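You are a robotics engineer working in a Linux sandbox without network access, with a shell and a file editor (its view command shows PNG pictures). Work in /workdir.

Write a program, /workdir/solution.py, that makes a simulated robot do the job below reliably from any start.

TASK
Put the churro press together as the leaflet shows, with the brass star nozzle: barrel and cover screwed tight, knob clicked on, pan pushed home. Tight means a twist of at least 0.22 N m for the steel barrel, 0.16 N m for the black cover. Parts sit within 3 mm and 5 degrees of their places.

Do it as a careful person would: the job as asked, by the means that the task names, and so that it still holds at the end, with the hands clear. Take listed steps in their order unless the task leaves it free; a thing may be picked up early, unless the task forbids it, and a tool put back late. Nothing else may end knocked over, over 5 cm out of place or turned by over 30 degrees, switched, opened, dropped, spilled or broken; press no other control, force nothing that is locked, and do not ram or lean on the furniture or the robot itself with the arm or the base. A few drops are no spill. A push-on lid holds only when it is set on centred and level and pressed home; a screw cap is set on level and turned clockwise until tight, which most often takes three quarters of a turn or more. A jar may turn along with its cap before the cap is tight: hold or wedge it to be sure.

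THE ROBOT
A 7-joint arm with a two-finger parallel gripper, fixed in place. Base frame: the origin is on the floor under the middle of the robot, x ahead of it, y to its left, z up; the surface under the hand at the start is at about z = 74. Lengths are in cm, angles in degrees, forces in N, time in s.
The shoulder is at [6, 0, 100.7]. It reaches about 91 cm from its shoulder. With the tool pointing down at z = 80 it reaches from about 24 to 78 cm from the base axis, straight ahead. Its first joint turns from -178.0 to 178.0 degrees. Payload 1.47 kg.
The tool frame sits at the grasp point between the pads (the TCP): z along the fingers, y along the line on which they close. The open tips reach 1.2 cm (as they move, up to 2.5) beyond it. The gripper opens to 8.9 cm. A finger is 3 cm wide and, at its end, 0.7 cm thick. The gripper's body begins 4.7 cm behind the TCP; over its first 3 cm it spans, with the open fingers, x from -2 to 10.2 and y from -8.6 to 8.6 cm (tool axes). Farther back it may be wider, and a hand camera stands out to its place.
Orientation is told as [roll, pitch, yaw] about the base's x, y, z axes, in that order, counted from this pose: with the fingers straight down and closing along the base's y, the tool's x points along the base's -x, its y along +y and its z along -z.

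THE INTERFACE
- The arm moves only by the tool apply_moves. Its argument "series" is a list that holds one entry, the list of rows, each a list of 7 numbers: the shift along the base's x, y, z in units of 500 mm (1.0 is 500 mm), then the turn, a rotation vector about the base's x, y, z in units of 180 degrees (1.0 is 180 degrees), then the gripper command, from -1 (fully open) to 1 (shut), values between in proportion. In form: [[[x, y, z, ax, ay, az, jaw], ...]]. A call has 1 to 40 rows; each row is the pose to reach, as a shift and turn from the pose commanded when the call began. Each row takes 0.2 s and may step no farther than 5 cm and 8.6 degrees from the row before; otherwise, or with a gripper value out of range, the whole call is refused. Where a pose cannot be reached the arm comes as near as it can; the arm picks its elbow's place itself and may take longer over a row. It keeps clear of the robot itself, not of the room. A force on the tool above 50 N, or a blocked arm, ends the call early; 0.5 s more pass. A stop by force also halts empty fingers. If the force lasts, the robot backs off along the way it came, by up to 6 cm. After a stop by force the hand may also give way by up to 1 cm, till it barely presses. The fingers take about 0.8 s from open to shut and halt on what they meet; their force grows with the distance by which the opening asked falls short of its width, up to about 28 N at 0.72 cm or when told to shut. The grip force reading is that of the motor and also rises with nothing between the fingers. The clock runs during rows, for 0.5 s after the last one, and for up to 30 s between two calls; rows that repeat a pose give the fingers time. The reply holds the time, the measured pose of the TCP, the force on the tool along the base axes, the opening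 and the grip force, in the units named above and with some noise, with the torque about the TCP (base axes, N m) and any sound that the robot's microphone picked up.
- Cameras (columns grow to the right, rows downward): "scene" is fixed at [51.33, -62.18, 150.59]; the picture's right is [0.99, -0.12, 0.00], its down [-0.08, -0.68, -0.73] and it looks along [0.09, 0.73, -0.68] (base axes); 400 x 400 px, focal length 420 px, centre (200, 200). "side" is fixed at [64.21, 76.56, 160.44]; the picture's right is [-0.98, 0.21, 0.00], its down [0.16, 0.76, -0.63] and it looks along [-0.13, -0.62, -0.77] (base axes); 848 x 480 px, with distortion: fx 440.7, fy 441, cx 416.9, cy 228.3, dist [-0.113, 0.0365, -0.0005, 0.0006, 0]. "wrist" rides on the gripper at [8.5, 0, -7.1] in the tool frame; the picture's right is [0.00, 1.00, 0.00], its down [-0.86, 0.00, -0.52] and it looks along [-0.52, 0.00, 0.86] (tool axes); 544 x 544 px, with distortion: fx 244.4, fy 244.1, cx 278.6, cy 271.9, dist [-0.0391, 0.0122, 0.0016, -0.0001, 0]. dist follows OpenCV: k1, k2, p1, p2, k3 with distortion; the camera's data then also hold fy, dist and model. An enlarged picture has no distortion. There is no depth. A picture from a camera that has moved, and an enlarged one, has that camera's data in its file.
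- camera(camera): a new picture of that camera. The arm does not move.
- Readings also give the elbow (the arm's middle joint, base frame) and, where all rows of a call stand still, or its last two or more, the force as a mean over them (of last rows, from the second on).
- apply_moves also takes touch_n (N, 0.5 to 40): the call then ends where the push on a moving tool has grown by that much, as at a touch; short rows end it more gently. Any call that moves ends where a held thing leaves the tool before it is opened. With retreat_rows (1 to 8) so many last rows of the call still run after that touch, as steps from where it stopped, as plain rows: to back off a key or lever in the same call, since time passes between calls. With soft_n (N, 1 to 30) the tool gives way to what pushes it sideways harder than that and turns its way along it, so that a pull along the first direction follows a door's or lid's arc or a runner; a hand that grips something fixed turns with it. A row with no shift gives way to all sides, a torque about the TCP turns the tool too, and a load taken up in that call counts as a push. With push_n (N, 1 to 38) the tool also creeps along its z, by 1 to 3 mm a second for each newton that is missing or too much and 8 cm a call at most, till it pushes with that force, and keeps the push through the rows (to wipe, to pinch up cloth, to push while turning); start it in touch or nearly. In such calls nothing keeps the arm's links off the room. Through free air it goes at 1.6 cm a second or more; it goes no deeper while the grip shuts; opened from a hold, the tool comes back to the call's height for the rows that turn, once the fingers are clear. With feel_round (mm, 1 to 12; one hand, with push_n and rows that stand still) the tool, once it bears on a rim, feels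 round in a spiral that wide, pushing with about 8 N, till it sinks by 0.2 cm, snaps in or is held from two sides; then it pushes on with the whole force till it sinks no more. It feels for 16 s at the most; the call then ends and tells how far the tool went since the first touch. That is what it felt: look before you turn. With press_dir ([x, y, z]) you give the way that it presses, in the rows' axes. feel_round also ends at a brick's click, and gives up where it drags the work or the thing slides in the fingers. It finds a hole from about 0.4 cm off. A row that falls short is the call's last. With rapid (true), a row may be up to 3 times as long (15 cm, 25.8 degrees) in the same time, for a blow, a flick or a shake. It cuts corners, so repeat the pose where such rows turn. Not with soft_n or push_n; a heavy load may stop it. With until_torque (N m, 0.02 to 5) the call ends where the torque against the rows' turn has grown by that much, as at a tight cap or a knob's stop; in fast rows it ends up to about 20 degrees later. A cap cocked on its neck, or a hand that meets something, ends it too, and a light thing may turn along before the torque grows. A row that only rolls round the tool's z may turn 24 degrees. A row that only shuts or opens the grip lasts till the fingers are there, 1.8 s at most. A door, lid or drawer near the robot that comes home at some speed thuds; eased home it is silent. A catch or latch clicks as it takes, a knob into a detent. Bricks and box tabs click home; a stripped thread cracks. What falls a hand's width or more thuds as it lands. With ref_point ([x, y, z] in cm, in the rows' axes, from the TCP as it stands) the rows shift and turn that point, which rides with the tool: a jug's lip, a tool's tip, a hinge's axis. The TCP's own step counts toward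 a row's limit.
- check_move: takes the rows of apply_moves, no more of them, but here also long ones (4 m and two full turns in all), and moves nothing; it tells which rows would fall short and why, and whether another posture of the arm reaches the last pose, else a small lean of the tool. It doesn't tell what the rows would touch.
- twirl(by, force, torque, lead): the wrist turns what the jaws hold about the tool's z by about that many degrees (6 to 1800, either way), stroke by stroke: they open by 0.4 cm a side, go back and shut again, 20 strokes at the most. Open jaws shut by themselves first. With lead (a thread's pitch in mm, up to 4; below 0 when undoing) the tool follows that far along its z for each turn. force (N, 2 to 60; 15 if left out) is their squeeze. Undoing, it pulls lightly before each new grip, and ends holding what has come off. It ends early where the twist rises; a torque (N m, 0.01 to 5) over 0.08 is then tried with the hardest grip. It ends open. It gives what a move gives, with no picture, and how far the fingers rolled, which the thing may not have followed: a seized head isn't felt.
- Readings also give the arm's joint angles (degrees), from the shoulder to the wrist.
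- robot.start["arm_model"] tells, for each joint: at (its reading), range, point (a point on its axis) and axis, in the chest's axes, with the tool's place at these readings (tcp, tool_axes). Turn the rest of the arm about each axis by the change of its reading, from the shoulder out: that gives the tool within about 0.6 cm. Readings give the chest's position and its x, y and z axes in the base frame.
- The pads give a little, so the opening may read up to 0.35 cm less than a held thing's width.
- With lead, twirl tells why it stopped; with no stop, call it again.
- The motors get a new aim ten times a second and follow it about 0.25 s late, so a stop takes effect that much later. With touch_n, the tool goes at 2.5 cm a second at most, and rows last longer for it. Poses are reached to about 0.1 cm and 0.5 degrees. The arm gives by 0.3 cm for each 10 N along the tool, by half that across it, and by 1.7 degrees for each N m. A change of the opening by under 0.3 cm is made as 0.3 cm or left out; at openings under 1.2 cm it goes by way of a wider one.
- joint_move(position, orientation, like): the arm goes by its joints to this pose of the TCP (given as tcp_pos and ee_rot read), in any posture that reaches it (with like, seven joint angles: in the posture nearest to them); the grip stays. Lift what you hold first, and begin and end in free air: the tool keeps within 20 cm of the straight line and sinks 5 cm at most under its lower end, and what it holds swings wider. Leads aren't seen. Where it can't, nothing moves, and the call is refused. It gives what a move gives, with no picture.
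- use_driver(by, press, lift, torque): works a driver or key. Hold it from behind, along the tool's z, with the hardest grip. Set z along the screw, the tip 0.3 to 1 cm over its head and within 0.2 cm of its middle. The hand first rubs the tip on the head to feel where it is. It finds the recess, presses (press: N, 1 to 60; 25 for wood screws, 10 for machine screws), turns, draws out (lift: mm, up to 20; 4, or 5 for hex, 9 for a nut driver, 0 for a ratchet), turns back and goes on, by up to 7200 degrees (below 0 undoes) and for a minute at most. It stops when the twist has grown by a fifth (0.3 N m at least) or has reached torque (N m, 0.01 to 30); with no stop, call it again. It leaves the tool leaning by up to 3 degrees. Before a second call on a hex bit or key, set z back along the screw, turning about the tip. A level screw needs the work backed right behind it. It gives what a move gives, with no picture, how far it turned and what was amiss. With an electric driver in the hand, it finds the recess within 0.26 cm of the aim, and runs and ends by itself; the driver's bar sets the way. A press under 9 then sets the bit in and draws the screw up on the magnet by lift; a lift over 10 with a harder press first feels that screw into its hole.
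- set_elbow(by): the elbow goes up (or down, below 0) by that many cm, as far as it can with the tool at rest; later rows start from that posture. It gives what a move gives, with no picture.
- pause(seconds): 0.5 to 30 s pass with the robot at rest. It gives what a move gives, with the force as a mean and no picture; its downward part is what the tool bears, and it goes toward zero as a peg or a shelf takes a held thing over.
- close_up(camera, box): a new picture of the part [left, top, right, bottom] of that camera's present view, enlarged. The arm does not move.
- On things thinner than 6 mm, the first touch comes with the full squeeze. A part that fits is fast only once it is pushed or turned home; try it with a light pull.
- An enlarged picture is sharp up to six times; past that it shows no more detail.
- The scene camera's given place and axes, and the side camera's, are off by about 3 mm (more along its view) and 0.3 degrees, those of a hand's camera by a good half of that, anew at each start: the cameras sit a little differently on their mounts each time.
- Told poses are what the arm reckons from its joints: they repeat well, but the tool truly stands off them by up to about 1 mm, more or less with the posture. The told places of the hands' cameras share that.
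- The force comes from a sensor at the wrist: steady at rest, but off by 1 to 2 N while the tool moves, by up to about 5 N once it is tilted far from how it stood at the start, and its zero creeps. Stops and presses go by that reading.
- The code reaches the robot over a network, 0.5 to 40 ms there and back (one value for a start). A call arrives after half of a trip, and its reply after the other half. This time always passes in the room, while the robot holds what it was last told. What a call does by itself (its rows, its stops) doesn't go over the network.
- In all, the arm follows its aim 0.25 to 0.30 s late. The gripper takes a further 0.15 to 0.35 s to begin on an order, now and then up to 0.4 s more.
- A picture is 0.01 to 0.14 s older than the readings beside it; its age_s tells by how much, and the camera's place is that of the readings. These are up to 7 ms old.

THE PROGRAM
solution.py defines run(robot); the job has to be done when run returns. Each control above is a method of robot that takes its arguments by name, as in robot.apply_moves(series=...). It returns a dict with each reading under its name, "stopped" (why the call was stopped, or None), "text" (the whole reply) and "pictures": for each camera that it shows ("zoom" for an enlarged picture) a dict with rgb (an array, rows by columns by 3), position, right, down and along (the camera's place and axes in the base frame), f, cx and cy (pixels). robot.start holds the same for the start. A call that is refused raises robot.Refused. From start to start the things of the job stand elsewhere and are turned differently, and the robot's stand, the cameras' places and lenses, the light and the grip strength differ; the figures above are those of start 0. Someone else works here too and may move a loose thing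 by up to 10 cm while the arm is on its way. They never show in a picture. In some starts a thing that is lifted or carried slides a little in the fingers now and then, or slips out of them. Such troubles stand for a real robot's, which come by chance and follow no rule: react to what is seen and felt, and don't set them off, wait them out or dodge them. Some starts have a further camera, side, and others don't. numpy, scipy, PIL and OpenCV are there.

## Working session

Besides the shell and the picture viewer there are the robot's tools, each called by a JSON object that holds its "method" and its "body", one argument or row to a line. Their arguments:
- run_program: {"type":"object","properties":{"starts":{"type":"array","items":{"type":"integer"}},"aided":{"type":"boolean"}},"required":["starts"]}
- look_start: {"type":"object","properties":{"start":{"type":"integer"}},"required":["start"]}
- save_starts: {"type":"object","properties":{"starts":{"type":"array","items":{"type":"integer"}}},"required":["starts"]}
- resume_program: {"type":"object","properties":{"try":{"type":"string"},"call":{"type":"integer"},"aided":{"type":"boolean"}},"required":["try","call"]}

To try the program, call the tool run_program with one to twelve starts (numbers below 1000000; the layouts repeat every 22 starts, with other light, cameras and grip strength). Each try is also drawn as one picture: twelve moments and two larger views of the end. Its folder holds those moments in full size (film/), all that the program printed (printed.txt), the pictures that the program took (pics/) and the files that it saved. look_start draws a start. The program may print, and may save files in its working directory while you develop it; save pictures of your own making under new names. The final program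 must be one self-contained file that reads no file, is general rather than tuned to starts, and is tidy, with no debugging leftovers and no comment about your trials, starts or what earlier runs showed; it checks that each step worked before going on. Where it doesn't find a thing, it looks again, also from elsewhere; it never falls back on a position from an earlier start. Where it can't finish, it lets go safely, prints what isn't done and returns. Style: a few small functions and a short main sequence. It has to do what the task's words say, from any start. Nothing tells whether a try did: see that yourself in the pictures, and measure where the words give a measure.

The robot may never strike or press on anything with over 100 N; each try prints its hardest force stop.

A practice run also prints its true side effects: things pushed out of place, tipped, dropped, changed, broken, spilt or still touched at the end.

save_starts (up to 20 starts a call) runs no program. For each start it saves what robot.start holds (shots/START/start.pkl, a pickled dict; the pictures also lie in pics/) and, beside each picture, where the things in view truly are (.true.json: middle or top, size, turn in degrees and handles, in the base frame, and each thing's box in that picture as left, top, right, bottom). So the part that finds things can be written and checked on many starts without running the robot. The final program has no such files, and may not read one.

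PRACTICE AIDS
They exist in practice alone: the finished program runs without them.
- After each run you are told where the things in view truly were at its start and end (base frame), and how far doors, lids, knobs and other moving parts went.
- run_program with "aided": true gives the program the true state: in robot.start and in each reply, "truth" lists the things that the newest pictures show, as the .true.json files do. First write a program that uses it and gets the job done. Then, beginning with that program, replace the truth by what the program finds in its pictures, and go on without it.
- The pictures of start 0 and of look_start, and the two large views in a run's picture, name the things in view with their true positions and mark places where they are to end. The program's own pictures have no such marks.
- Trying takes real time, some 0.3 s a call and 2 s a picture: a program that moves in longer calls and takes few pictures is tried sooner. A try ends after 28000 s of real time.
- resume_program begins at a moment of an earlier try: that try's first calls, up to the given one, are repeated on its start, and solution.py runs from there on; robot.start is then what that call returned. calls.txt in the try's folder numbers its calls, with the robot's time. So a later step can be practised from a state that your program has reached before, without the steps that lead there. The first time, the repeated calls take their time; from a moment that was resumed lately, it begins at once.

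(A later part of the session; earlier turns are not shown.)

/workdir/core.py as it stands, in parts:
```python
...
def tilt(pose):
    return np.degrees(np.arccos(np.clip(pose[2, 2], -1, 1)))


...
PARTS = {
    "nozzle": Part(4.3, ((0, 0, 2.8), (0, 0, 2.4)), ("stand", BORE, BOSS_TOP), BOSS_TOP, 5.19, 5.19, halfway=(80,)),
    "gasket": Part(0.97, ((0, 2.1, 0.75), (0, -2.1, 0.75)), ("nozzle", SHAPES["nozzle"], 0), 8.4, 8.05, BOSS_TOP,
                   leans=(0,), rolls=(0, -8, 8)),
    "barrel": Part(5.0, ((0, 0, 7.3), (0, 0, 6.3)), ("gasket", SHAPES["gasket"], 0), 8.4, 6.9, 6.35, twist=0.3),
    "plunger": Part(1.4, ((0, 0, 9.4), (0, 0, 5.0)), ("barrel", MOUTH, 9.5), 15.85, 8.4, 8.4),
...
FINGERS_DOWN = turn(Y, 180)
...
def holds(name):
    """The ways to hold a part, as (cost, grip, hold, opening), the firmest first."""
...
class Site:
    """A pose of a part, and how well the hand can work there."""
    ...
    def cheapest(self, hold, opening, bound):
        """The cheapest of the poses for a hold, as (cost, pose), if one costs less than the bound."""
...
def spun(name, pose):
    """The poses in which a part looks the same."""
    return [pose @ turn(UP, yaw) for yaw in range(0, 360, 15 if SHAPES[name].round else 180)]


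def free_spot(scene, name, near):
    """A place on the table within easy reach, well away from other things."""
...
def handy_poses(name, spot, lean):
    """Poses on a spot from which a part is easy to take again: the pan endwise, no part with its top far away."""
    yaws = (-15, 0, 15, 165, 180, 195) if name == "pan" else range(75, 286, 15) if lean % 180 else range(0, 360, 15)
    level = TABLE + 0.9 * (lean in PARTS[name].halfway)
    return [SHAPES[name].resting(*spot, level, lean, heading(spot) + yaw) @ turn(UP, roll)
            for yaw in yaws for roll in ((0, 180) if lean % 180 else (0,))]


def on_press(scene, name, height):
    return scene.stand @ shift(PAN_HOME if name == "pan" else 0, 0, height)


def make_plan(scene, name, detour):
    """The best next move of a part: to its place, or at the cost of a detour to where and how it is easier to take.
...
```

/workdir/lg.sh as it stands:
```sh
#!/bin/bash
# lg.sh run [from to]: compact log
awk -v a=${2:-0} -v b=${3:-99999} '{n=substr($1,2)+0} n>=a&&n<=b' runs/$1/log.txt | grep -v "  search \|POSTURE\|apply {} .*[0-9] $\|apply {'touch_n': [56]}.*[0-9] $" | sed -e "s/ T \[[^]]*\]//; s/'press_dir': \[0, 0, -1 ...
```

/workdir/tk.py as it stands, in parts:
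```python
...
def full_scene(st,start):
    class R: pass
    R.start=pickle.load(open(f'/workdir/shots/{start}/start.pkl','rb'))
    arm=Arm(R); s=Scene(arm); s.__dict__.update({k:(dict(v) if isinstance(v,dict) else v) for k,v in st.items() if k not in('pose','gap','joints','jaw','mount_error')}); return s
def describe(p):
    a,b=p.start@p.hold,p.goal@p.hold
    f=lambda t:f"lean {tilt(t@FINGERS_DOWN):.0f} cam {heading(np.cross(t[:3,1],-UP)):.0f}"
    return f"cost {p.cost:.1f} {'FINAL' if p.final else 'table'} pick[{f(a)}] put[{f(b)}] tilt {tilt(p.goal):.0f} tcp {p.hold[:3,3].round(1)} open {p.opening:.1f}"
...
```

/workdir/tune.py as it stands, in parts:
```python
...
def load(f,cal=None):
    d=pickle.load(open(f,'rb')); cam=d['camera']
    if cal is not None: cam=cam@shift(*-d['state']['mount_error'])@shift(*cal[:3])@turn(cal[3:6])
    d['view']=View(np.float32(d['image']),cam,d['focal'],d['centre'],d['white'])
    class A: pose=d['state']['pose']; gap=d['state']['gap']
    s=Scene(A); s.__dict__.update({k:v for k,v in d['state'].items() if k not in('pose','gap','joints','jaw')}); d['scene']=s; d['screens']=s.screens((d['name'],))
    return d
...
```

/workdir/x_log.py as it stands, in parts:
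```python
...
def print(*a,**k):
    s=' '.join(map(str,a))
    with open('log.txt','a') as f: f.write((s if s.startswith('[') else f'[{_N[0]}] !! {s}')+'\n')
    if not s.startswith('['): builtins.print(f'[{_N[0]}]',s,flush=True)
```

{"method": "run_program", "body": {
  "starts": [38,39,40,41,42,43,44,45,46,47,48,49]
}}

```text
start 38: the program ran to its end; ended at 871 s after 439 calls; force stops 0; side effects: none; picture: runs/048_start38/film.png
truly, at the start (base frame, cm): brass star nozzle middle [56.1, 44.9, 75.6], turned -13.0 degrees; orange gasket middle [72.9, 24.6, 74.5], turned -45.0 degrees; white plunger middle [66.7, -4.7, 80.5], turned 97.0 degrees; wooden palm disc middle [79.3, -2.5, 74.7], turned 91.0 degrees; steel drip pan middle [74.6, -18.8, 74.9], turned -68.0 degrees; steel barrel middle [69.0, 35.0, 76.8], turned 168.0 degrees; black cover middle [52.2, 0.1, 74.8], turned -173.0 degrees; red knob middle [76.2, 6.5, 75.1], turned -143.0 degrees; plain steel nozzle middle [58.0, 28.2, 76.0], turned -90.0 degrees; nozzle block middle [58.0, 32.0, 75.3], turned -90.0 degrees
truly, at the end (base frame, cm): brass star nozzle middle [66.1, 10.0, 80.8], turned -42.0 degrees; orange gasket middle [66.1, 9.9, 81.9], turned -90.0 degrees; white plunger middle [66.0, 10.0, 88.9], turned 116.0 degrees; wooden palm disc middle [66.0, 10.0, 93.6], turned 106.0 degrees; steel drip pan middle [64.0, 9.9, 75.5], turned -90.0 degrees; steel barrel middle [66.0, 10.0, 85.1], turned -90.0 degrees; black cover middle [66.0, 10.0, 89.6], turned 142.0 degrees; red knob middle [66.0, 10.0, 95.5], turned -141.0 degrees; plain steel nozzle middle [58.0, 28.2, 76.0], turned -90.0 degrees; nozzle block middle [58.0, 32.0, 75.3], turned -90.0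 degrees
[137] Setback: the barrel has slipped out.
[139] Setback: the arm was stopped on its way: the held thing left the tool; the commanded pose is now the measured one.
[386] Setback: the arm was stopped on its way: the held thing left the tool; the commanded pose is now the measured one.
[439] The churro press is put together.

start 39: the program ran to its end; ended at 956 s after 499 calls; force stops 0; side effects: none; picture: runs/048_start39/film.png
truly, at the start (base frame, cm): brass star nozzle middle [69.8, 27.0, 75.6], turned -98.0 degrees; orange gasket middle [64.7, -11.8, 74.5], turned 163.0 degrees; white plunger middle [78.8, 15.6, 80.5], turned 121.0 degrees; wooden palm disc middle [51.6, -7.2, 74.7], turned -78.0 degrees; steel drip pan middle [66.4, -35.9, 74.9], turned 160.0 degrees; steel barrel middle [65.3, 42.0, 76.8], turned -177.0 degrees; black cover middle [76.2, -12.3, 74.8], turned 89.0 degrees; red knob middle [76.2, 9.2, 75.1], turned -175.0 degrees; plain steel nozzle middle [58.0, 23.2, 76.0], turned -90.0 degrees; nozzle block middle [58.0, 27.0, 75.3], turned -90.0 degrees
truly, at the end (base frame, cm): brass star nozzle middle [66.0, 5.0, 80.8], turned -137.0 degrees; orange gasket middle [66.0, 5.0, 81.9], turned 175.0 degrees; white plunger middle [66.0, 5.0, 88.9], turned 107.0 degrees; wooden palm disc middle [66.0, 5.0, 93.6], turned 16.0 degrees; steel drip pan middle [64.0, 4.9, 75.5], turned -90.0 degrees; steel barrel middle [66.0, 5.0, 85.1], turned 173.0 degrees; black cover middle [66.0, 5.0, 89.6], turned 108.0 degrees; red knob middle [66.0, 5.0, 95.5], turned -175.0 degrees; plain steel nozzle middle [58.0, 23.2, 76.0], turned -90.0 degrees; nozzle block middle [58.0, 27.0, 75.3], turned -90.0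 degrees
[51] Setback: the arm was stopped on its way: the held thing left the tool; the commanded pose is now the measured one.
[131] Setback: the arm was stopped on its way: the held thing left the tool; the commanded pose is now the measured one.
[372] Setback: the disc has slipped out.
[499] The churro press is put together.

start 40: the program ran to its end; ended at 1064 s after 580 calls; force stops 0; side effects: none; picture: runs/048_start40/film.png
truly, at the start (base frame, cm): brass star nozzle middle [55.2, 47.2, 75.6], turned 29.0 degrees; orange gasket middle [48.5, 26.0, 74.5], turned 117.0 degrees; white plunger middle [65.5, -3.1, 80.5], turned -177.0 degrees; wooden palm disc middle [60.7, -13.9, 74.7], turned 80.0 degrees; steel drip pan middle [68.6, -25.1, 74.9], turned 13.0 degrees; steel barrel middle [67.3, 25.5, 76.8], turned -70.0 degrees; black cover middle [75.1, -3.2, 74.8], turned 4.0 degrees; red knob middle [60.1, -21.3, 75.1], turned 106.0 degrees
truly, at the end (base frame, cm): brass star nozzle middle [66.0, 10.0, 80.8], turned 0.0 degrees; orange gasket middle [66.0, 10.0, 81.9], turned 99.0 degrees; white plunger middle [66.0, 10.0, 88.9], turned -162.0 degrees; wooden palm disc middle [66.1, 9.9, 93.6], turned 119.0 degrees; steel drip pan middle [64.0, 10.0, 75.5], turned 90.0 degrees; steel barrel middle [66.0, 10.0, 85.1], turned -3.0 degrees; black cover middle [66.0, 10.0, 89.6], turned 28.0 degrees; red knob middle [66.0, 10.0, 95.5], turned 143.0 degrees; plain steel nozzle middle [58.0, 28.2, 76.0], turned -91.0 degrees; nozzle block middle [58.1, 32.0, 75.3], turned -91.0 degrees
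[42] Setback: the nozzle is not where it was.
[208] Setback: the arm was stopped on its way: the held thing left the tool; the commanded pose is now the measured one.
[302] Setback: the arm was stopped on its way: the held thing left the tool; the commanded pose is now the measured one.
[527] Setback: the pan has slipped.
[533] Setback: the arm was stopped on its way: the held thing left the tool; the commanded pose is now the measured one.
[580] The churro press is put together.

start 41: the program ran to its end; ended at 779 s after 366 calls; force stops 0; side effects: none; picture: runs/048_start41/film.png
truly, at the start (base frame, cm): brass star nozzle middle [56.9, 9.9, 76.2], turned -11.0 degrees; orange gasket middle [78.6, 7.6, 74.5], turned 69.0 degrees; white plunger middle [60.8, -18.0, 80.5], turned -100.0 degrees; wooden palm disc middle [63.5, -8.8, 74.7], turned 154.0 degrees; steel drip pan middle [72.6, -20.8, 74.9], turned -157.0 degrees; steel barrel middle [69.5, 22.0, 76.8], turned -93.0 degrees; black cover middle [44.6, -19.6, 74.8], turned 129.0 degrees; red knob middle [63.1, -24.0, 75.1], turned -122.0 degrees; plain steel nozzle middle [58.0, 23.2, 76.0], turned -90.0 degrees; nozzle block middle [58.0, 27.0, 75.3], turned -90.0 degrees
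truly, at the end (base frame, cm): brass star nozzle middle [66.0, 5.0, 80.8], turned -25.0 degrees; orange gasket middle [66.0, 4.9, 81.9], turned 27.0 degrees; white plunger middle [66.0, 5.0, 88.9], turned 166.0 degrees; wooden palm disc middle [66.0, 5.0, 93.6], turned -175.0 degrees; steel drip pan middle [64.0, 4.9, 75.5], turned 90.0 degrees; steel barrel middle [66.0, 5.0, 85.1], turned -99.0 degrees; black cover middle [66.0, 5.0, 89.6], turned 171.0 degrees; red knob middle [66.0, 5.0, 95.5], turned -109.0 degrees; plain steel nozzle middle [58.0, 23.2, 76.0], turned -90.0 degrees; nozzle block middle [58.0, 27.0, 75.3], turned -90.0 degrees
[312] Setback: no clear way for the arm.
[366] The churro press is put together.

start 42: the program ran to its end; ended at 1019 s after 514 calls; force stops 0; side effects: none; picture: runs/048_start42/film.png
truly, at the start (base frame, cm): brass star nozzle middle [65.1, 9.1, 76.2], turned -67.0 degrees; orange gasket middle [83.8, 9.9, 74.5], turned -9.0 degrees; white plunger middle [50.3, 2.6, 80.5], turned -107.0 degrees; wooden palm disc middle [54.6, -12.5, 74.7], turned 133.0 degrees; steel drip pan middle [59.8, -32.2, 74.9], turned -105.0 degrees; steel barrel middle [47.4, 21.7, 76.8], turned -131.0 degrees; black cover middle [76.7, -6.4, 74.8], turned 141.0 degrees; red knob middle [79.1, -17.9, 75.1], turned 127.0 degrees
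truly, at the end (base frame, cm): brass star nozzle middle [71.0, 10.0, 80.8], turned -49.0 degrees; orange gasket middle [71.0, 10.0, 81.9], turned 59.0 degrees; white plunger middle [71.0, 10.0, 88.9], turned -92.0 degrees; wooden palm disc middle [71.1, 9.9, 93.6], turned 163.0 degrees; steel drip pan middle [69.0, 10.0, 75.5], turned -90.0 degrees; steel barrel middle [71.0, 10.0, 85.1], turned -163.0 degrees; black cover middle [71.0, 10.0, 89.6], turned 161.0 degrees; red knob middle [71.0, 10.0, 95.5], turned -77.0 degrees; plain steel nozzle middle [63.0, 28.2, 76.0], turned -90.0 degrees; nozzle block middle [63.0, 32.0, 75.3], turned -90.0 degrees
[387] Setback: the arm was stopped on its way: the held thing left the tool; the commanded pose is now the measured one.
[463] Setback: the arm was stopped on its way: the held thing left the tool; the commanded pose is now the measured one.
[514] The churro press is put together.

start 43: the program ran to its end; ended at 869 s after 410 calls; force stops 0; side effects: none; picture: runs/048_start43/film.png
truly, at the start (base frame, cm): brass star nozzle middle [64.5, 37.9, 75.6], turned -21.0 degrees; orange gasket middle [57.5, -16.8, 74.5], turned 142.0 degrees; white plunger middle [70.7, -25.2, 80.5], turned -157.0 degrees; wooden palm disc middle [77.6, -3.6, 74.7], turned -6.0 degrees; steel drip pan middle [76.0, -13.6, 74.9], turned -1.0 degrees; steel barrel middle [67.1, 27.0, 76.8], turned 110.0 degrees; black cover middle [48.6, -21.6, 74.8], turned -105.0 degrees; red knob middle [63.6, -39.8, 75.1], turned 142.0 degrees; plain steel nozzle middle [58.0, 18.2, 76.0], turned -90.0 degrees; nozzle block middle [58.0, 22.0, 75.3], turned -90.0 degrees
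truly, at the end (base frame, cm): brass star nozzle middle [66.0, 0.0, 80.8], turned -47.0 degrees; orange gasket middle [66.1, 0.0, 81.9], turned 153.0 degrees; white plunger middle [66.0, 0.0, 88.9], turned -142.0 degrees; wooden palm disc middle [66.0, 0.0, 93.6], turned -51.0 degrees; steel drip pan middle [64.0, 0.0, 75.5], turned 90.0 degrees; steel barrel middle [66.0, 0.0, 85.1], turned 149.0 degrees; black cover middle [66.0, 0.0, 89.6], turned -67.0 degrees; red knob middle [66.0, 0.0, 95.5], turned 168.0 degrees; plain steel nozzle middle [58.0, 18.2, 76.0], turned -90.0 degrees; nozzle block middle [58.0, 22.0, 75.3], turned -90.0 degrees
[324] Setback: the arm was stopped on its way: the held thing left the tool; the commanded pose is now the measured one.
[410] The churro press is put together.

start 44: the program ran to its end; ended at 717 s after 338 calls; force stops 0; side effects: none; picture: runs/048_start44/film.png
truly, at the start (base frame, cm): brass star nozzle middle [55.3, 50.2, 75.6], turned 137.0 degrees; orange gasket middle [76.7, 12.5, 74.5], turned 154.0 degrees; white plunger middle [59.1, -27.2, 80.5], turned -50.0 degrees; wooden palm disc middle [55.0, 19.8, 74.7], turned 4.0 degrees; steel drip pan middle [55.4, -7.2, 74.9], turned -111.0 degrees; steel barrel middle [70.1, 24.2, 76.8], turned -139.0 degrees; black cover middle [68.2, -5.4, 74.8], turned -55.0 degrees; red knob middle [48.1, 19.0, 75.1], turned -101.0 degrees; plain steel nozzle middle [58.0, 28.2, 76.0], turned -90.0 degrees; nozzle block middle [58.0, 32.0, 75.3], turned -90.0 degrees
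truly, at the end (base frame, cm): brass star nozzle middle [66.0, 9.9, 80.8], turned 108.0 degrees; orange gasket middle [66.0, 9.9, 81.9], turned 122.0 degrees; white plunger middle [66.0, 10.0, 88.9], turned -5.0 degrees; wooden palm disc middle [66.1, 9.9, 93.6], turned -71.0 degrees; steel drip pan middle [64.0, 10.0, 75.5], turned 90.0 degrees; steel barrel middle [66.0, 10.0, 85.1], turned -172.0 degrees; black cover middle [66.0, 10.0, 89.6], turned -31.0 degrees; red knob middle [66.0, 10.0, 95.5], turned -101.0 degrees; plain steel nozzle middle [58.0, 28.2, 76.0], turned -90.0 degrees; nozzle block middle [58.0, 32.0, 75.3], turned -90.0 degrees
[338] The churro press is put together.

start 45: the program ran to its end; ended at 1095 s after 575 calls; force stops 0; side effects: none; picture: runs/048_start45/film.png
truly, at the start (base frame, cm): brass star nozzle middle [47.3, 22.4, 75.6], turned -85.0 degrees; orange gasket middle [81.3, 12.5, 74.5], turned 65.0 degrees; white plunger middle [53.8, 6.1, 80.5], turned 155.0 degrees; wooden palm disc middle [82.0, 21.2, 74.7], turned -84.0 degrees; steel drip pan middle [68.6, -1.8, 74.9], turned 93.0 degrees; steel barrel middle [74.4, 37.8, 76.8], turned 72.0 degrees; black cover middle [45.1, -6.0, 74.8], turned -82.0 degrees; red knob middle [65.6, -25.8, 75.1], turned 30.0 degrees; plain steel nozzle middle [63.0, 33.2, 76.0], turned -90.0 degrees
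truly, at the end (base frame, cm): brass star nozzle middle [71.0, 14.9, 80.8], turned -100.0 degrees; orange gasket middle [71.0, 14.9, 81.9], turned 131.0 degrees; white plunger middle [71.0, 15.0, 88.9], turned 170.0 degrees; wooden palm disc middle [71.0, 15.1, 93.6], turned -144.0 degrees; steel drip pan middle [69.0, 15.0, 75.5], turned -90.0 degrees; steel barrel middle [71.0, 15.0, 85.1], turned -151.0 degrees; black cover middle [71.0, 15.0, 89.6], turned -84.0 degrees; red knob middle [71.0, 15.0, 95.5], turned 61.0 degrees; plain steel nozzle middle [63.0, 33.2, 76.0], turned -90.0 degrees; nozzle block middle [63.0, 37.0, 75.3], turned -90.0 degrees
[186] Setback: the arm was stopped on its way: the held thing left the tool; the commanded pose is now the measured one.
[318] Setback: the arm was stopped on its way: the held thing left the tool; the commanded pose is now the measured one.
[487] Setback: the arm was stopped on its way: the held thing left the tool; the commanded pose is now the measured one.
[525] Setback: the arm was stopped on its way: the held thing left the tool; the commanded pose is now the measured one.
[575] The churro press is put together.

start 46: the program ran to its end; ended at 1457 s after 792 calls; force stops 0; side effects: none; picture: runs/048_start46/film.png
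truly, at the start (base frame, cm): brass star nozzle middle [79.7, 27.8, 75.6], turned 100.0 degrees; orange gasket middle [81.6, 9.3, 74.5], turned 123.0 degrees; white plunger middle [63.7, -20.1, 80.5], turned -114.0 degrees; wooden palm disc middle [53.1, -16.8, 74.7], turned 164.0 degrees; steel drip pan middle [47.7, -36.3, 74.9], turned 115.0 degrees; steel barrel middle [68.1, 15.3, 76.8], turned 159.0 degrees; black cover middle [40.8, -17.9, 74.8], turned -37.0 degrees; red knob middle [48.6, 2.6, 75.1], turned -76.0 degrees; plain steel nozzle middle [58.0, 18.2, 76.0], turned -90.0 degrees; nozzle block middle [58.0, 22.0, 75.3], turned -90.0 degrees
truly, at the end (base frame, cm): brass star nozzle middle [65.9, 0.0, 80.8], turned 99.0 degrees; orange gasket middle [66.0, 0.0, 81.9], turned 89.0 degrees; white plunger middle [66.0, 0.0, 88.9], turned -71.0 degrees; wooden palm disc middle [66.1, 0.0, 93.6], turned 178.0 degrees; steel drip pan middle [47.7, -36.3, 74.9], turned 115.0 degrees; steel barrel middle [66.0, 0.0, 85.1], turned 166.0 degrees; black cover middle [66.0, 0.0, 89.6], turned 23.0 degrees; red knob middle [50.2, -19.9, 75.1], turned 38.0 degrees; plain steel nozzle middle [58.0, 18.2, 76.0], turned -90.0 degrees; nozzle block middle [58.0, 22.0, 75.3], turned -90.0 degrees
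[71] Setback: the gasket is not where it was.
[253] Setback: the plunger has slipped.
[376] Setback: the arm was stopped on its way: the held thing left the tool; the commanded pose is now the measured one.
[467] Setback: the knob has slipped out.
[792] Not done: knob, pan.

start 47: the program ran to its end; ended at 996 s after 528 calls; force stops 1, the hardest at 50 N; side effects: none; picture: runs/048_start47/film.png
truly, at the start (base frame, cm): brass star nozzle middle [46.9, 23.0, 75.6], turned -72.0 degrees; orange gasket middle [65.1, 50.1, 74.5], turned 46.0 degrees; white plunger middle [69.3, 24.2, 80.5], turned -170.0 degrees; wooden palm disc middle [44.2, -6.0, 74.7], turned 124.0 degrees; steel drip pan middle [68.3, -6.6, 74.9], turned 16.0 degrees; steel barrel middle [65.4, 36.4, 76.8], turned -91.0 degrees; black cover middle [79.4, 1.5, 74.8], turned 79.0 degrees; red knob middle [59.3, -23.3, 75.1], turned 157.0 degrees; plain steel nozzle middle [58.0, 28.2, 76.0], turned -90.0 degrees; nozzle block middle [58.0, 32.0, 75.3], turned -90.0 degrees
truly, at the end (base frame, cm): brass star nozzle middle [66.0, 10.0, 80.8], turned -84.0 degrees; orange gasket middle [66.1, 10.0, 81.9], turned 103.0 degrees; white plunger middle [66.0, 10.0, 88.9], turned -170.0 degrees; wooden palm disc middle [66.1, 10.0, 93.6], turned 142.0 degrees; steel drip pan middle [64.0, 10.1, 75.5], turned -90.0 degrees; steel barrel middle [66.0, 10.0, 85.1], turned -138.0 degrees; black cover middle [66.0, 10.0, 89.6], turned 69.0 degrees; red knob middle [66.0, 10.0, 95.5], turned -175.0 degrees; plain steel nozzle middle [58.0, 28.2, 76.0], turned -90.0 degrees; nozzle block middle [58.0, 32.0, 75.3], turned -90.0 degrees
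[157] Setback: the arm was stopped on its way: the held thing left the tool; the commanded pose is now the measured one.
[240] Setback: the barrel has slipped.
[528] The churro press is put together.

start 48: the program ran to its end; ended at 764 s after 386 calls; force stops 0; side effects: none; picture: runs/048_start48/film.png
truly, at the start (base frame, cm): brass star nozzle middle [60.3, 29.3, 75.6], turned 57.0 degrees; orange gasket middle [74.0, 3.2, 74.5], turned -47.0 degrees; white plunger middle [81.1, 25.8, 80.5], turned -134.0 degrees; wooden palm disc middle [52.5, 9.7, 74.7], turned 170.0 degrees; steel drip pan middle [56.4, -2.8, 74.9], turned 149.0 degrees; steel barrel middle [73.4, 43.0, 76.8], turned -8.0 degrees; black cover middle [74.5, -16.4, 74.8], turned -74.0 degrees; red knob middle [70.8, 9.9, 75.1], turned -3.0 degrees
truly, at the end (base frame, cm): brass star nozzle middle [66.0, 20.0, 80.8], turned -4.0 degrees; orange gasket middle [66.1, 20.0, 81.9], turned -16.0 degrees; white plunger middle [66.1, 20.0, 88.9], turned -134.0 degrees; wooden palm disc middle [66.1, 20.0, 93.6], turned 139.0 degrees; steel drip pan middle [64.0, 20.0, 75.5], turned -91.0 degrees; steel barrel middle [66.0, 20.0, 85.1], turned -164.0 degrees; black cover middle [66.0, 20.0, 89.6], turned -35.0 degrees; red knob middle [66.1, 20.0, 95.5], turned 86.0 degrees; plain steel nozzle middle [58.0, 38.2, 76.0], turned -90.0 degrees; nozzle block middle [58.0, 42.0, 75.3], turned -90.0 degrees
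[386] The churro press is put together.

start 49: the program ran to its end; ended at 915 s after 449 calls; force stops 0; side effects: none; picture: runs/048_start49/film.png
truly, at the start (base frame, cm): brass star nozzle middle [38.0, 13.3, 75.6], turned 3.0 degrees; orange gasket middle [67.1, -8.8, 74.5], turned 107.0 degrees; white plunger middle [77.7, -17.6, 80.5], turned -34.0 degrees; wooden palm disc middle [52.2, -6.3, 74.7], turned 114.0 degrees; steel drip pan middle [56.6, -32.5, 74.9], turned 86.0 degrees; steel barrel middle [74.1, 17.3, 76.8], turned -38.0 degrees; black cover middle [77.2, -6.4, 74.8], turned 11.0 degrees; red knob middle [59.0, -19.2, 75.1], turned 76.0 degrees; plain steel nozzle middle [58.0, 23.2, 76.0], turned -90.0 degrees; nozzle block middle [58.0, 27.0, 75.3], turned -90.0 degrees
truly, at the end (base frame, cm): brass star nozzle middle [65.9, 5.0, 80.8], turned -9.0 degrees; orange gasket middle [66.0, 5.0, 81.9], turned 105.0 degrees; white plunger middle [66.0, 5.0, 88.9], turned -19.0 degrees; wooden palm disc middle [66.0, 5.0, 93.6], turned 69.0 degrees; steel drip pan middle [64.0, 5.0, 75.5], turned -90.0 degrees; steel barrel middle [66.0, 5.0, 85.1], turned -2.0 degrees; black cover middle [66.0, 5.0, 89.6], turned 4.0 degrees; red knob middle [66.0, 5.0, 95.5], turned 94.0 degrees; plain steel nozzle middle [58.5, 23.2, 76.0], turned -88.0 degrees; nozzle block middle [58.3, 27.0, 75.3], turned -88.0 degrees
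[164] Setback: the arm was stopped on its way: the held thing left the tool; the commanded pose is now the measured one.
[449] The churro press is put together.
```

```bash
cd /workdir && ./lg.sh 048_start46 440 600 | cut -c1-200
```

```text
[442] measure knob held 0.99 at [ 50.79 -20.44 79.1 ] d [-0.2 0.12 -0.01] turn [-0.01 0.67 -0.22]
[443] apply {'touch_n': 4} [ 50.47 -20.1 77.54] F [-1. 0.3 0.8] gap 2.16 28.2 
[444] apply {'touch_n': 3} [ 50.49 -20.09 76.7 ] F [-1.3 0. 1.2] gap 2.16 27.8 TOUCH
[446] == move knob cpu 113 t 869.3
[458] STUDY knob 0.62 spot [ 50. -20. 75.09] mid [ 50.01 -19.99 74.91] tilt 90 low -0.19 off 0.19 views 3
[458] PLAN knob cost 27.8 final False from [ 51.03 -20.4 75.09] tilt 90 pick[lean 0 cam -22] put[lean 0 cam -22] goal [ 51.02 -20.41 75.09] tcp [ 1.58 -0. 0.85] open 3.8
[462] measure knob 1.02 at [ 51.04 -20.4 75.09] d [ 0.01 -0. 0. ] 
[467] apply {'touch_n': 15} [ 50.35 -20.05 79.55] F [-1. 0.3 1. ] gap 0.0 23.0 the held thing left the tool
[467] !! Setback: the knob has slipped out.
[468] pause {'seconds': 1.5} [ 50.36 -20.05 79.55] F [-0.8 0. 0.8] gap 0.0 23.0 
[468] == move knob cpu 123 t 908.8
[478] STOCK {'knob': (49.8, -19.0, 0, 0.8)}
[486] STUDY knob 0.70 spot [ 50.08 -19.13 75.1 ] mid [ 49.74 -19.03 75.04] tilt 128 low -0.17 off 1.04 views 3
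[489] measure knob 1.04 at [ 50.64 -19.18 75.91] d [ 0.04 -0.02 0.2 ] turn [-0.02 -0.06 0.07]
[489] PLAN knob cost 32.7 final False from [ 50.64 -19.18 75.91] tilt 128 pick[lean 28 cam -9] put[lean 5 cam 8] goal [ 51.08 -19.84 76.13] tcp [ 1.71 -0. 0.04] open 3.8
[494] measure knob 1.07 at [ 50.57 -19.18 75.85] d [-0.07 -0. -0.06] turn [0.01 0.13 0.2 ]
[499] apply {'touch_n': 15} [ 49.44 -19.02 80.16] F [-0.9 -0.2 0.2] gap 2.21 27.5 
[504] measure knob held 1.03 at [ 51.05 -19.92 80.15] d [-0.03 0.05 0.05] turn [ 0. -0.18 0.01]
[505] apply {'touch_n': 4} [ 50.85 -19.82 78.63] F [-0.9 0. 1.2] gap 2.16 27.6 
[506] apply {'touch_n': 3} [ 50.87 -19.83 76.96] F [-1.4 0.8 1.9] gap 2.16 27.2 TOUCH
[508] == move knob cpu 137 t 974.0
[520] STUDY knob 0.68 spot [ 50. -20. 76.04] mid [ 50.14 -19.92 74.9 ] tilt 91 low -0.20 off 0.21 views 3
[520] PLAN knob cost 31.9 final False from [ 51.23 -19.76 75.09] tilt 90 pick[lean 0 cam 8] put[lean 0 cam -52] goal [ 50.68 -20.86 75.09] tcp [ 1.58 -0. 0.85] open 3.8
[524] measure knob 1.04 at [ 51.25 -19.77 75.09] d [ 0.02 -0.01 -0. ] turn [ 0. -0. -0.03]
[529] apply {'touch_n': 15} [ 50.42 -19.91 79.71] F [-1. 0.1 0.9] gap 2.16 28.5 
[532] measure knob held 0.97 at [ 50.67 -21.05 79.08] d [ 0.1 0.15 -0. ] turn [-0.01 0.65 -0.23]
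[533] apply {'touch_n': 4} [ 50.18 -20.07 77.52] F [-1. 0. 1.] gap 2.16 28.0 
[534] apply {'touch_n': 3} [ 50.26 -20.09 76.71] F [-0.8 0.2 1.1] gap 2.16 28.0 TOUCH
[536] == move knob cpu 149 t 1025.8
[548] STUDY knob 0.69 spot [ 50. -20. 75.09] mid [ 50.1 -19.9 74.96] tilt 91 low -0.15 off 0.16 views 3
[548] PLAN knob cost 33.9 final False from [ 50.78 -20.77 75.09] tilt 90 pick[lean 0 cam -52] put[lean 0 cam -52] goal [ 50.68 -20.86 75.09] tcp [ 1.58 -0. 0.85] open 3.8
[552] measure knob 1.04 at [ 50.78 -20.77 75.09] d [0. 0.01 0. ] 
[557] apply {'touch_n': 15} [ 50.26 -20.09 79.7 ] F [-0.9 0.3 0.3] gap 2.16 28.3 
[560] measure knob held 0.99 at [ 50.54 -20.92 79.11] d [-0.04 0.16 0.01] turn [0. 0.92 0.01]
[561] apply {'touch_n': 4} [ 50.3 -20.15 77.49] F [-0.9 -0.1 1. ] gap 2.16 28.5 
[562] apply {'touch_n': 3} [ 50.35 -20.17 76.71] F [-1.2 0. 1.2] gap 2.16 27.6 TOUCH
[564] == move knob cpu 161 t 1073.4
[576] STUDY knob 0.69 spot [ 50. -20. 75.09] mid [ 50.08 -20.05 74.97] tilt 91 low -0.13 off 0.14 views 3
[576] PLAN knob cost 35.9 final False from [ 50.76 -20.92 75.09] tilt 90 pick[lean 0 cam -52] put[lean 0 cam -52] goal [ 50.68 -20.86 75.09] tcp [ 1.58 -0. 0.85] open 3.8
[580] measure knob 1.02 at [ 50.78 -20.9 75.09] d [ 0.02 0.02 -0. ] 
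[585] apply {'touch_n': 15} [ 50.29 -20.25 79.72] F [-0.9 0. 0.6] gap 2.16 28.4 
[588] measure knob held 1.00 at [ 50.54 -20.98 79.13] d [-0.02 0.14 -0.02] turn [-0.01 0.73 -0.28]
[589] apply {'touch_n': 4} [ 50.31 -20.16 77.49] F [-0.7 -0.2 0.9] gap 2.16 28.3 
[590] apply {'touch_n': 3} [ 50.35 -20.11 76.64] F [-1.1 0.1 0.9] gap 2.16 27.8 TOUCH
[592] == move knob cpu 172 t 1121.2
```

```bash
cd /workdir && ./lg.sh 048_start47 130 300 | cut -c1-200
```

```text
[130] apply {'push_n': 10, } [66.1 10.29 85.28] F [-2.9 -0.2 9.1] gap 3.83 0.6 
[131] apply {'push_n': 20, } [66.11 10.24 85.14] F [-7.7 -2.2 20.1] gap 3.97 4.3 
[132] apply {'push_n': 30, } [66.12 10.27 84.86] F [-1.4 -0.1 2.3] gap 3.8 0.3 stops so far: 1, the hardest at 50 N | the force on the tool passed its limit at 50 N (the readi
[134] apply {} [66.15 10.24 87.77] F [ 0.1 -0.1 -0.2] gap 6.0 0.0 stops so far: 1, the hardest at 50 N
[135] measure gasket 1.05 at [66.07 10.2 81.37] d [ 0.12 -0.02 -0.02] turn [-0.15 -0.67 0.04]
[135] == move barrel cpu 40 t 223.6
[144] inspect barrel 0.30 mid [65.34 36.67 76.82] tilt 94 moved [-0.06 0.04 -0. ] was 94
[144] PLAN barrel cost 16.9 final False from [65.45 41.41 77.15] tilt 94 pick[lean 24 cam -91] put[lean 70 cam 42] goal [40. 36. 74.] tcp [-1.09 0. 5.63] open 5.8
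[145] apply {} [56.11 31.42 93.55] F [-1.1 0.3 -0.8] gap 5.68 0.0 stops so far: 1, the hardest at 50 N
[151] measure barrel 1.03 at [65.43 41.38 77.15] d [-0. -0.03 0. ] turn [ 0. -0. 0.22]
[152] apply {'touch_n': 5} [65.19 33.46 82.97] F [-0.4 0.3 -0.8] gap 5.68 0.2 stops so far: 1, the hardest at 50 N
[153] apply {'touch_n': 5} [65.4 35.46 78.33] F [-0.2 0.1 -0.7] gap 5.68 0.1 stops so far: 1, the hardest at 50 N
[154] apply {'touch_n': 5} [65.3 35.69 77.87] F [-0.1 0.1 -0.7] gap 5.68 0.1 stops so far: 1, the hardest at 50 N
[155] apply {} [65.31 35.68 77.87] F [-0.3 0.2 -0.5] gap 4.99 27.7 stops so far: 1, the hardest at 50 N
[156] apply {'touch_n': 15} [65.29 35.65 80.8 ] F [-0.1 0.3 -3.3] gap 4.99 27.5 stops so far: 1, the hardest at 50 N
[157] joint {} [65.26 35.72 94.18] F [-0.2 0.2 -0.9] gap 2.35 1.6 stops so far: 1, the hardest at 50 N | stopped: the held thing left the tool
[157] !! Setback: the arm was stopped on its way: the held thing left the tool
[158] pause {'seconds': 1.5} [65.27 35.7 94.13] F [-0.2 0.2 -0.8] gap 0.0 20.5 stops so far: 1, the hardest at 50 N
[158] == move barrel cpu 46 t 260.2
[165] apply {} [59.04 49.88 93.59] F [-1.1 0.6 -0.8] gap 8.87 0.1 stops so far: 1, the hardest at 50 N
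[166] STOCK {'barrel': (67.1, 56.7, 94, 0.5)}
[179] STUDY barrel 0.38 spot [67.15 56.77 76.82] mid [67.13 56.77 76.75] tilt 93 low -0.08 off 0.17 views 3
[179] PLAN barrel cost 30.7 final False from [67.32 52.04 77.15] tilt 94 pick[lean 38 cam 93] put[lean 36 cam -33] goal [36.03 38.58 77.15] tcp [-0.9 0. 4.89] open 6.6
[180] apply {} [55.48 46.93 89.5 ] F [-1.2 1. -1.1] gap 6.61 0.1 stops so far: 1, the hardest at 50 N
[188] measure barrel 0.78 at [67.29 52.03 77.15] d [-0.02 -0.01 0. ] turn [ 0. 0. -0.2]
[189] apply {'touch_n': 5} [65.86 53.65 82.2 ] F [-0.8 0.5 -1.3] gap 6.61 0.2 stops so far: 1, the hardest at 50 N
[190] apply {'touch_n': 5} [66.74 56.64 78.11] F [-0.6 0.4 -1.1] gap 6.61 0.1 stops so far: 1, the hardest at 50 N
[191] apply {'touch_n': 5} [66.89 56.96 77.64] F [-0.5 0.5 -1.2] gap 6.61 0.0 stops so far: 1, the hardest at 50 N
[192] apply {} [66.9 56.95 77.64] F [-0.6 0.3 -1.1] gap 4.87 27.5 stops so far: 1, the hardest at 50 N
[193] apply {'touch_n': 15} [66.86 56.91 80.69] F [-0.5 0.5 -3.4] gap 4.87 27.5 stops so far: 1, the hardest at 50 N
[203] measure barrel held 0.97 at [35.77 38.91 81.24] d [-0.27 -0.13 -0.29] turn [-0.16 0.16 0.05]
[204] apply {'touch_n': 4} [40.42 35.53 78.4 ] F [-0.3 -0.3 -1.9] gap 4.87 27.4 stops so far: 1, the hardest at 50 N
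[205] apply {'touch_n': 3} [40.35 35.52 77.64] F [-0.4 -0.2 -2. ] gap 4.87 27.9 stops so far: 1, the hardest at 50 N | TOUCH
[206] apply {} [40.38 35.53 77.63] F [-0.5 -0.2 0.5] gap 6.64 0.0 stops so far: 1, the hardest at 50 N
[207] == move barrel cpu 57 t 337.9
[211] apply {} [43.02 38.67 96.28] F [-0.4 -0.2 -0.4] gap 8.87 0.0 stops so far: 1, the hardest at 50 N
[220] STUDY barrel 0.36 spot [40. 36. 76.82] mid [40.07 36.02 76.78] tilt 94 low -0.05 off 0.05 views 3
[220] PLAN barrel cost 16.5 final False from [36.1 38.61 77.15] tilt 94 pick[lean 24 cam -33] put[lean 70 cam 42] goal [40. 36. 74.] tcp [-1.26 0. 7.76] open 6.6
[221] apply {} [43.8 34.71 96.28] F [-0.3 0. 0. ] gap 6.61 0.1 stops so far: 1, the hardest at 50 N
[225] measure barrel 1.01 at [36.12 38.57 77.15] d [ 0.03 -0.02 0. ] 
[226] apply {'touch_n': 5} [44.27 33.3 82.21] F [ 0. 0.2 -0.5] gap 6.61 0.0 stops so far: 1, the hardest at 50 N
[227] apply {'touch_n': 5} [42.89 34.24 78.36] F [ 0. 0.2 -0.4] gap 6.61 0.0 stops so far: 1, the hardest at 50 N
[228] apply {'touch_n': 5} [42.69 34.27 77.86] F [ 0.1 0.1 -0.5] gap 6.61 0.1 stops so far: 1, the hardest at 50 N
[229] apply {} [42.72 34.32 77.85] F [ 0.3 -0.8 -0.3] gap 4.87 27.8 stops so far: 1, the hardest at 50 N
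[230] apply {'touch_n': 15} [42.67 34.32 80.81] F [ 0. 0.2 -3. ] gap 4.84 27.3 stops so far: 1, the hardest at 50 N
[239] measure barrel held 0.50 at [40.61 35.74 77.98] d [0.06 0.5 0.25] turn [-0.22 0.09 -0.15]
[240] SLID? barrel 0.72 d [-0.27 -0.16 0.91] turn [ 0.31 11.38 0.16]
[240] !! Setback: the barrel has slipped.
[241] pause {'seconds': 1.5} [39.14 35.15 85.79] F [-1.4 0.8 -3.3] gap 4.84 26.4 stops so far: 1, the hardest at 50 N
[242] measure barrel held 0.52 at [40.72 35.88 77.98] d [0.11 0.48 0.37] turn [-0.22 0.65 -0.15]
[243] SLID? barrel 0.60 d [-1.79 -0.16 1.34] turn [ 0.18 10.61 0.1 ]
[244] apply {'touch_n': 15} [39.08 35.13 88.74] F [-1.5 0.8 -3.5] gap 4.84 26.3 stops so far: 1, the hardest at 50 N
[246] REFUSED joint_move {'position': [40.751350027892215, 34.637504822720345, 86.30781518408462], 'orientation': [-19.232867628805877, 21.79598726171842, 174.5451268381338], 
[253] apply {'touch_n': 4} [42.38 34.13 79.12] F [-0.2 0.2 -3. ] gap 4.84 26.7 stops so far: 1, the hardest at 50 N | TOUCH
[254] apply {} [42.38 34.13 79.11] F [-0.1 0.1 -0.6] gap 6.61 0.0 stops so far: 1, the hardest at 50 N
[256] pause {'seconds': 1.5} [44.23 32.67 84.41] F [-0.1 0.2 -0.5] gap 6.61 0.0 stops so far: 1, the hardest at 50 N
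[256] == move barrel cpu 70 t 412.6
[259] apply {} [42.97 38.7 96.22] F [-0.2 -0.2 -0.4] gap 8.87 0.1 stops so far: 1, the hardest at 50 N
[268] STUDY barrel 0.35 spot [40. 36. 76.82] mid [39.55 36.5 76.68] tilt 94 low -0.12 off 0.16 views 3
[268] PLAN barrel cost 18.6 final False from [35.83 39.43 77.15] tilt 94 pick[lean 54 cam 142] put[lean 40 cam -33] goal [40. 36. 74.] tcp [ 0.51 -0. 7.91] open 6.6
[269] apply {} [43.8 34.74 96.21] F [-0.4 -0.2 0.2] gap 6.61 0.0 stops so far: 1, the hardest at 50 N
[274] measure barrel 0.86 at [35.91 39.38 77.15] d [ 0.08 -0.04 -0. ] 
[275] apply {'touch_n': 5} [45.69 31.77 80.3 ] F [-0.3 0.8 -0.9] gap 6.61 0.0 stops so far: 1, the hardest at 50 N
[276] apply {'touch_n': 5} [42.4 34.21 77.4 ] F [-0.2 0.9 -0.9] gap 6.61 0.0 stops so far: 1, the hardest at 50 N
[277] apply {'touch_n': 5} [42.16 34.49 77.07] F [-0.2 0.8 -1. ] gap 6.61 0.1 stops so far: 1, the hardest at 50 N
[278] apply {} [42.18 34.46 77.15] F [-0.1 0.8 -1. ] gap 4.84 27.7 stops so far: 1, the hardest at 50 N
[279] apply {'touch_n': 15} [42.16 34.46 80.12] F [-0.2 0.8 -3.5] gap 4.84 27.5 stops so far: 1, the hardest at 50 N
[284] measure barrel held 1.06 at [39.97 36.23 78.06] d [-0.1 -0.13 0.01] turn [ 0.33 -0.77 -0.07]
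[285] apply {'touch_n': 4} [40.44 35.59 82.67] F [-0.1 0.4 -3.3] gap 4.84 27.7 stops so far: 1, the hardest at 50 N
[286] apply {'touch_n': 3} [40.39 35.58 81.93] F [ 0. 0.6 -3.2] gap 4.84 27.8 stops so far: 1, the hardest at 50 N | TOUCH
[287] apply {} [40.39 35.58 81.93] F [ 0.1 0.6 -0.6] gap 6.61 0.0 stops so far: 1, the hardest at 50 N
[288] == move barrel cpu 80 t 471.1
[292] apply {} [42.95 38.64 98.15] F [-0.3 -0.3 -0.3] gap 8.87 0.1 stops so far: 1, the hardest at 50 N
```

```bash
cd /workdir && ./lg.sh 048_start46 340 446 | cut -c1-200; echo; grep "^\[1[23][0-9]\]" runs/048_start47/log.txt | cut -c1-330 | head -24
```

```text
[340] measure disc 1.06 at [ 52.89 -16.9 74. ] d [-0.07 -0.02 0. ] turn [ 0. 0. -0.16]
[345] apply {'touch_n': 15} [ 52.94 -16.91 79.44] F [-0.8 0. 0.8] gap 5.4 27.5 
[345] == fit disc cpu 83 t 707.9
[350] measure disc held 1.04 at [61.8 -0.22 97.5 ] d [-0.04 0.09 -0.02] turn [-0.32 0.14 0. ]
[351] measure plunger 1.06 at [65.88 -0.1 91.81] d [ 0.04 -0. 0.01] turn [ 0. 0. -0.]
[355] apply {'touch_n': 4} [66.02 -0.01 95.29] F [-0.8 0. 1.5] gap 5.4 27.5 TOUCH
[355] set_on foot [ 0.07 0.01 18.91]
[358] measure disc 1.05 at [65.94 -0.1 92.88] d [ 0.09 -0. -0.02] turn [-0.06 -0.11 0. ]
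[358] == move knob cpu 83 t 725.7
[364] inspect knob 0.67 mid [48.45 2.48 75.1 ] tilt 0 moved [ 0.26 0.17 -0. ] was 0
[364] PLAN knob cost 1.3 final True from [48.45 2.48 74. ] tilt 0 pick[lean 0 cam 0] put[lean 0 cam -0] goal [65.84 -0.1 94.45] tcp [ 0. -0. 2.68] open 3.8
[369] measure knob 1.05 at [48.44 2.48 74. ] d [-0. 0.01 0. ] 
[374] apply {'touch_n': 15} [48.46 2.42 79.68] F [-0.7 0.1 0.8] gap 2.16 28.1 
[374] == fit knob cpu 84 t 746.0
[376] joint {} [55.77 1.48 95.83] F [-0.6 0.2 0.8] gap 0.0 22.7 heard: thud | stopped: the held thing left the tool
[376] !! Setback: the arm was stopped on its way: the held thing left the tool
[377] pause {'seconds': 1.5} [55.77 1.48 95.83] F [-0.5 0.3 0.8] gap 0.0 23.0 
[377] == move knob cpu 84 t 750.6
[384] STOCK {'knob': (48.3, 1.0, 0, 0.79)}
[392] STUDY knob 0.69 spot [48.45 0.88 75.1 ] mid [48.58 1.05 75.01] tilt 159 low -0.17 off 0.64 views 3
[395] measure knob 1.07 at [48.24 0.94 76.14] d [0.04 0.02 0.11] turn [-0.06 -0.24 -0.54]
[395] PLAN knob cost 27.5 final False from [48.24 0.94 76.21] tilt 159 pick[lean 20 cam 30] put[lean 45 cam 56] goal [ 51.39 -18.91 76.13] tcp [-1.17 0. -0.55] open 3.8
[400] measure knob 1.00 at [48.28 0.97 76.23] d [0.03 0.01 0.02] turn [-0.38 0.49 -0.94]
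[405] apply {'touch_n': 15} [49. 1.48 80.17] F [-1.1 0.1 1.1] gap 2.21 26.9 
[411] measure knob held 0.92 at [ 51.29 -19.02 80.02] d [-0.15 -0.06 0. ] turn [ 0.82 1.96 -0.16]
[412] SLID? knob 0.91 d [-0.15 -0.05 -0.01] turn [ 0.81 1.98 -0.16]
[413] apply {'touch_n': 4} [ 51.23 -19.18 78.25] F [-1.3 0.9 0.7] gap 2.21 27.5 
[414] apply {'touch_n': 3} [ 51.2 -19.16 76.84] F [-1.5 0.6 1.3] gap 2.21 28.0 TOUCH
[416] == move knob cpu 100 t 815.5
[430] STUDY knob 0.66 spot [ 52. -18. 76.04] mid [ 52.33 -18.78 75. ] tilt 90 low -0.09 off 0.10 views 3
[430] PLAN knob cost 26.4 final False from [ 51.75 -19.72 75.09] tilt 90 pick[lean 0 cam -122] put[lean 0 cam -22] goal [ 51.02 -20.41 75.09] tcp [ 1.58 -0. 0.85] open 3.8
[434] measure knob 1.02 at [ 51.77 -19.69 75.09] d [0.01 0.04 0. ] 
[439] apply {'touch_n': 15} [ 52.2 -18.94 79.71] F [-0.7 0.2 0.3] gap 2.16 28.0 
[442] measure knob held 0.99 at [ 50.79 -20.44 79.1 ] d [-0.2 0.12 -0.01] turn [-0.01 0.67 -0.22]
[443] apply {'touch_n': 4} [ 50.47 -20.1 77.54] F [-1. 0.3 0.8] gap 2.16 28.2 
[444] apply {'touch_n': 3} [ 50.49 -20.09 76.7 ] F [-1.3 0. 1.2] gap 2.16 27.8 TOUCH
[446] == move knob cpu 113 t 869.3

[120] apply {'touch_n': 6} [65.59 12.12 85.8 ] F [-0.1  0.1 -0.1] T [-0.02 -0.02  0.01] gap 0.93 27.2 
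[121] apply {'touch_n': 6} [65.54 12.15 85.7 ] F [-0.1  0.1 -0.1] T [-0.01 -0.02  0.01] gap 0.93 27.6 
[122] apply {'touch_n': 4} [65.58 12.12 85.32] F [-0.1  0.1 -0.3] T [-0.02 -0.02  0.01] gap 0.93 28.1 stopped in row 5: TOUCH
[123] apply {'push_n': 6, 'press_dir': [0, 0, -1], 'feel_round': 3} [65.42 12.04 84.87] F [0.  5.  7.2] T [-0.04  0.1   0.07] gap 0.93 27.8 the tool went since the first touch: [-0.19, -0.1, -0.3]
[124]   measure gasket held 0.98 at [65.96 10.11 81.96] d [-0.03  0.02 -0.05] turn [-1.04 -0.24  0.  ]
[124]   set_on foot [ 0.01 -0.12  7.96]
[125] apply {} [65.4  12.03 84.87] F [-0.1  0.1  0.1] T [ 0.   -0.02  0.02] gap 2.55 0.0 
[128] apply {} [65.93 10.21 87.3 ] F [-0.1  0.  -0.1] T [ 0.01 -0.03  0.01] gap 3.83 0.0 
[129] apply {'touch_n': 3} [65.91 10.26 85.44] F [-0.2  0.  -0.1] T [ 0.   -0.04  0.02] gap 3.83 0.0 stopped in row 16: TOUCH
[130] apply {'push_n': 10, 'press_dir': [0, 0, -1]} [66.1  10.29 85.28] F [-2.9 -0.2  9.1] T [0.03 0.16 0.01] gap 3.83 0.6 
[131] apply {'push_n': 20, 'press_dir': [0, 0, -1]} [66.11 10.24 85.14] F [-7.7 -2.2 20.1] T [-0.09  0.38  0.01] gap 3.97 4.3 
[132] apply {'push_n': 30, 'press_dir': [0, 0, -1]} [66.12 10.27 84.86] F [-1.4 -0.1  2.3] T [-0.07  0.03 -0.01] gap 3.8 0.3 stops so far: 1, the hardest at 50 N | stopped in row 3: the force on the tool passed its limit at 50 N (the readings are from after the stop); the commanded pose is now the measured one
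[134] apply {} [66.15 10.24 87.77] F [ 0.1 -0.1 -0.2] T [0.02 0.   0.01] gap 6.0 0.0 stops so far: 1, the hardest at 50 N
[135]   measure gasket  1.05 at [66.07 10.2  81.37] d [ 0.12 -0.02 -0.02] turn [-0.15 -0.67  0.04]
[135] == move barrel cpu 40 t 223.6
```

```bash
cd /workdir && cat td.py | head -20; ls shots | head -50 | tr '\n' ' '; cat > t11.py <<'E'
from tk import *
st=pickle.load(open('runs/048_start46/s592.pkl','rb'))
s=full_scene(st,2)
print({k:v[:3,3].round(1) for k,v in s.loose.items()}, s.stand[:3,3], len(s.shunned))
name='knob'; lying=s.loose[name]; part=PARTS[name]
print(lying.round(2))
t0=time.time(); print(describe(make_plan(s,name,6)),time.time()-t0)
for label,poses,final in (('final',spun(name,on_press(s,name,part.seat)),True),('upright',handy_poses(name,free_spot(s,name,lying),0),False)):
    src=Site(s,name,spun(name,lying)); tgt=Site(s,name,poses,final)
    rows=[]
    for cost,grip,hold,opening in holds(name):
        a,start=src.cheapest(hold,opening,40); b,goal=tgt.cheapest(hold,opening,40)
        lean=tilt(hold@FINGERS_DOWN)
        if start is not None and goal is not None: rows.append((cost+a+b,cost,a,b,lean,hold[:3,3].round(2),opening))
    print(label,len(rows))
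    for r in sorted(rows,key=lambda r:r[0])[:5]: print(r)
E
python3 t11.py
```

```text
from dev import *
import sys
from multiprocessing import Pool
def scene_of(st):
    class A: pose=st['pose']; gap=st['gap']
    s=Scene(A); s.__dict__.update({k:v for k,v in st.items() if k not in('pose','gap','joints','jaw')}); return s
def view_of(d): return View(np.float32(d['image']),d['camera'],d['focal'],d['centre'],d['white'])
FILES=sorted(glob.glob('/workdir/runs/03[5-9]*/drop_*.pkl'),key=lambda f:f.split('drop_')[1]+f)
def err(name,pose,t):
    tl=tilt(pose); tt=t['tilt']
    if name in('gasket','disc'): tl,tt=min(tl,180-tl),min(tt,180-tt)
    return carry(pose,SHAPES[name].middle)-t['centre'],tl-tt
def one(f):
    d=pickle.load(open(f,'rb')); name,t=d['name'],d['truth']; out=f"{f.split('/')[3][9:]:>2} {name:7} z{t['centre'][2]} t{t['tilt']:<3}"
    for o in d['overviews'][-2:]:
        s=scene_of(o['state']); v=view_of(o); v.hand=s.hand()
        g=[x for on in (False,True) for x in s.search(v,name,on)]
        good=[sc for sc,p in g if np.linalg.norm(err(name,p,t)[0][:2])<2.5]; bad=[sc for sc,p in g if np.linalg.norm(err(name,p,t)[0][:2])>=2.5]
        out+=f" ov {max(good,default=0):.2f}/{max(bad,default=0):.2f}"
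    for c in d['closeups']:
0 1 10 11 12 13 14 15 16 17 18 19 2 20 21 22 23 24 25 26 27 28 29 3 30 31 32 33 34 35 36 37 38 39 4 5 6 7 8 9 {'pan': array([ 47.3, -36.3,  74. ]), 'nozzle block': array([57.7, 21.9, 74. ]), 'knob': array([ 50.7, -20.9,  75.1])} [65.841 -0.101 74.   ] 8
[[ -0.     0.79  -0.62  50.68]
 [ -0.     0.62   0.79 -20.86]
 [  1.     0.     0.    75.09]
 [  0.     0.     0.     1.  ]]
cost 21.9 table pick[lean 0 cam -52] put[lean 0 cam -52] tilt 90 tcp [ 1.6 -0.   0.8] open 3.8 1.3785200119018555
final 0
upright 0
```

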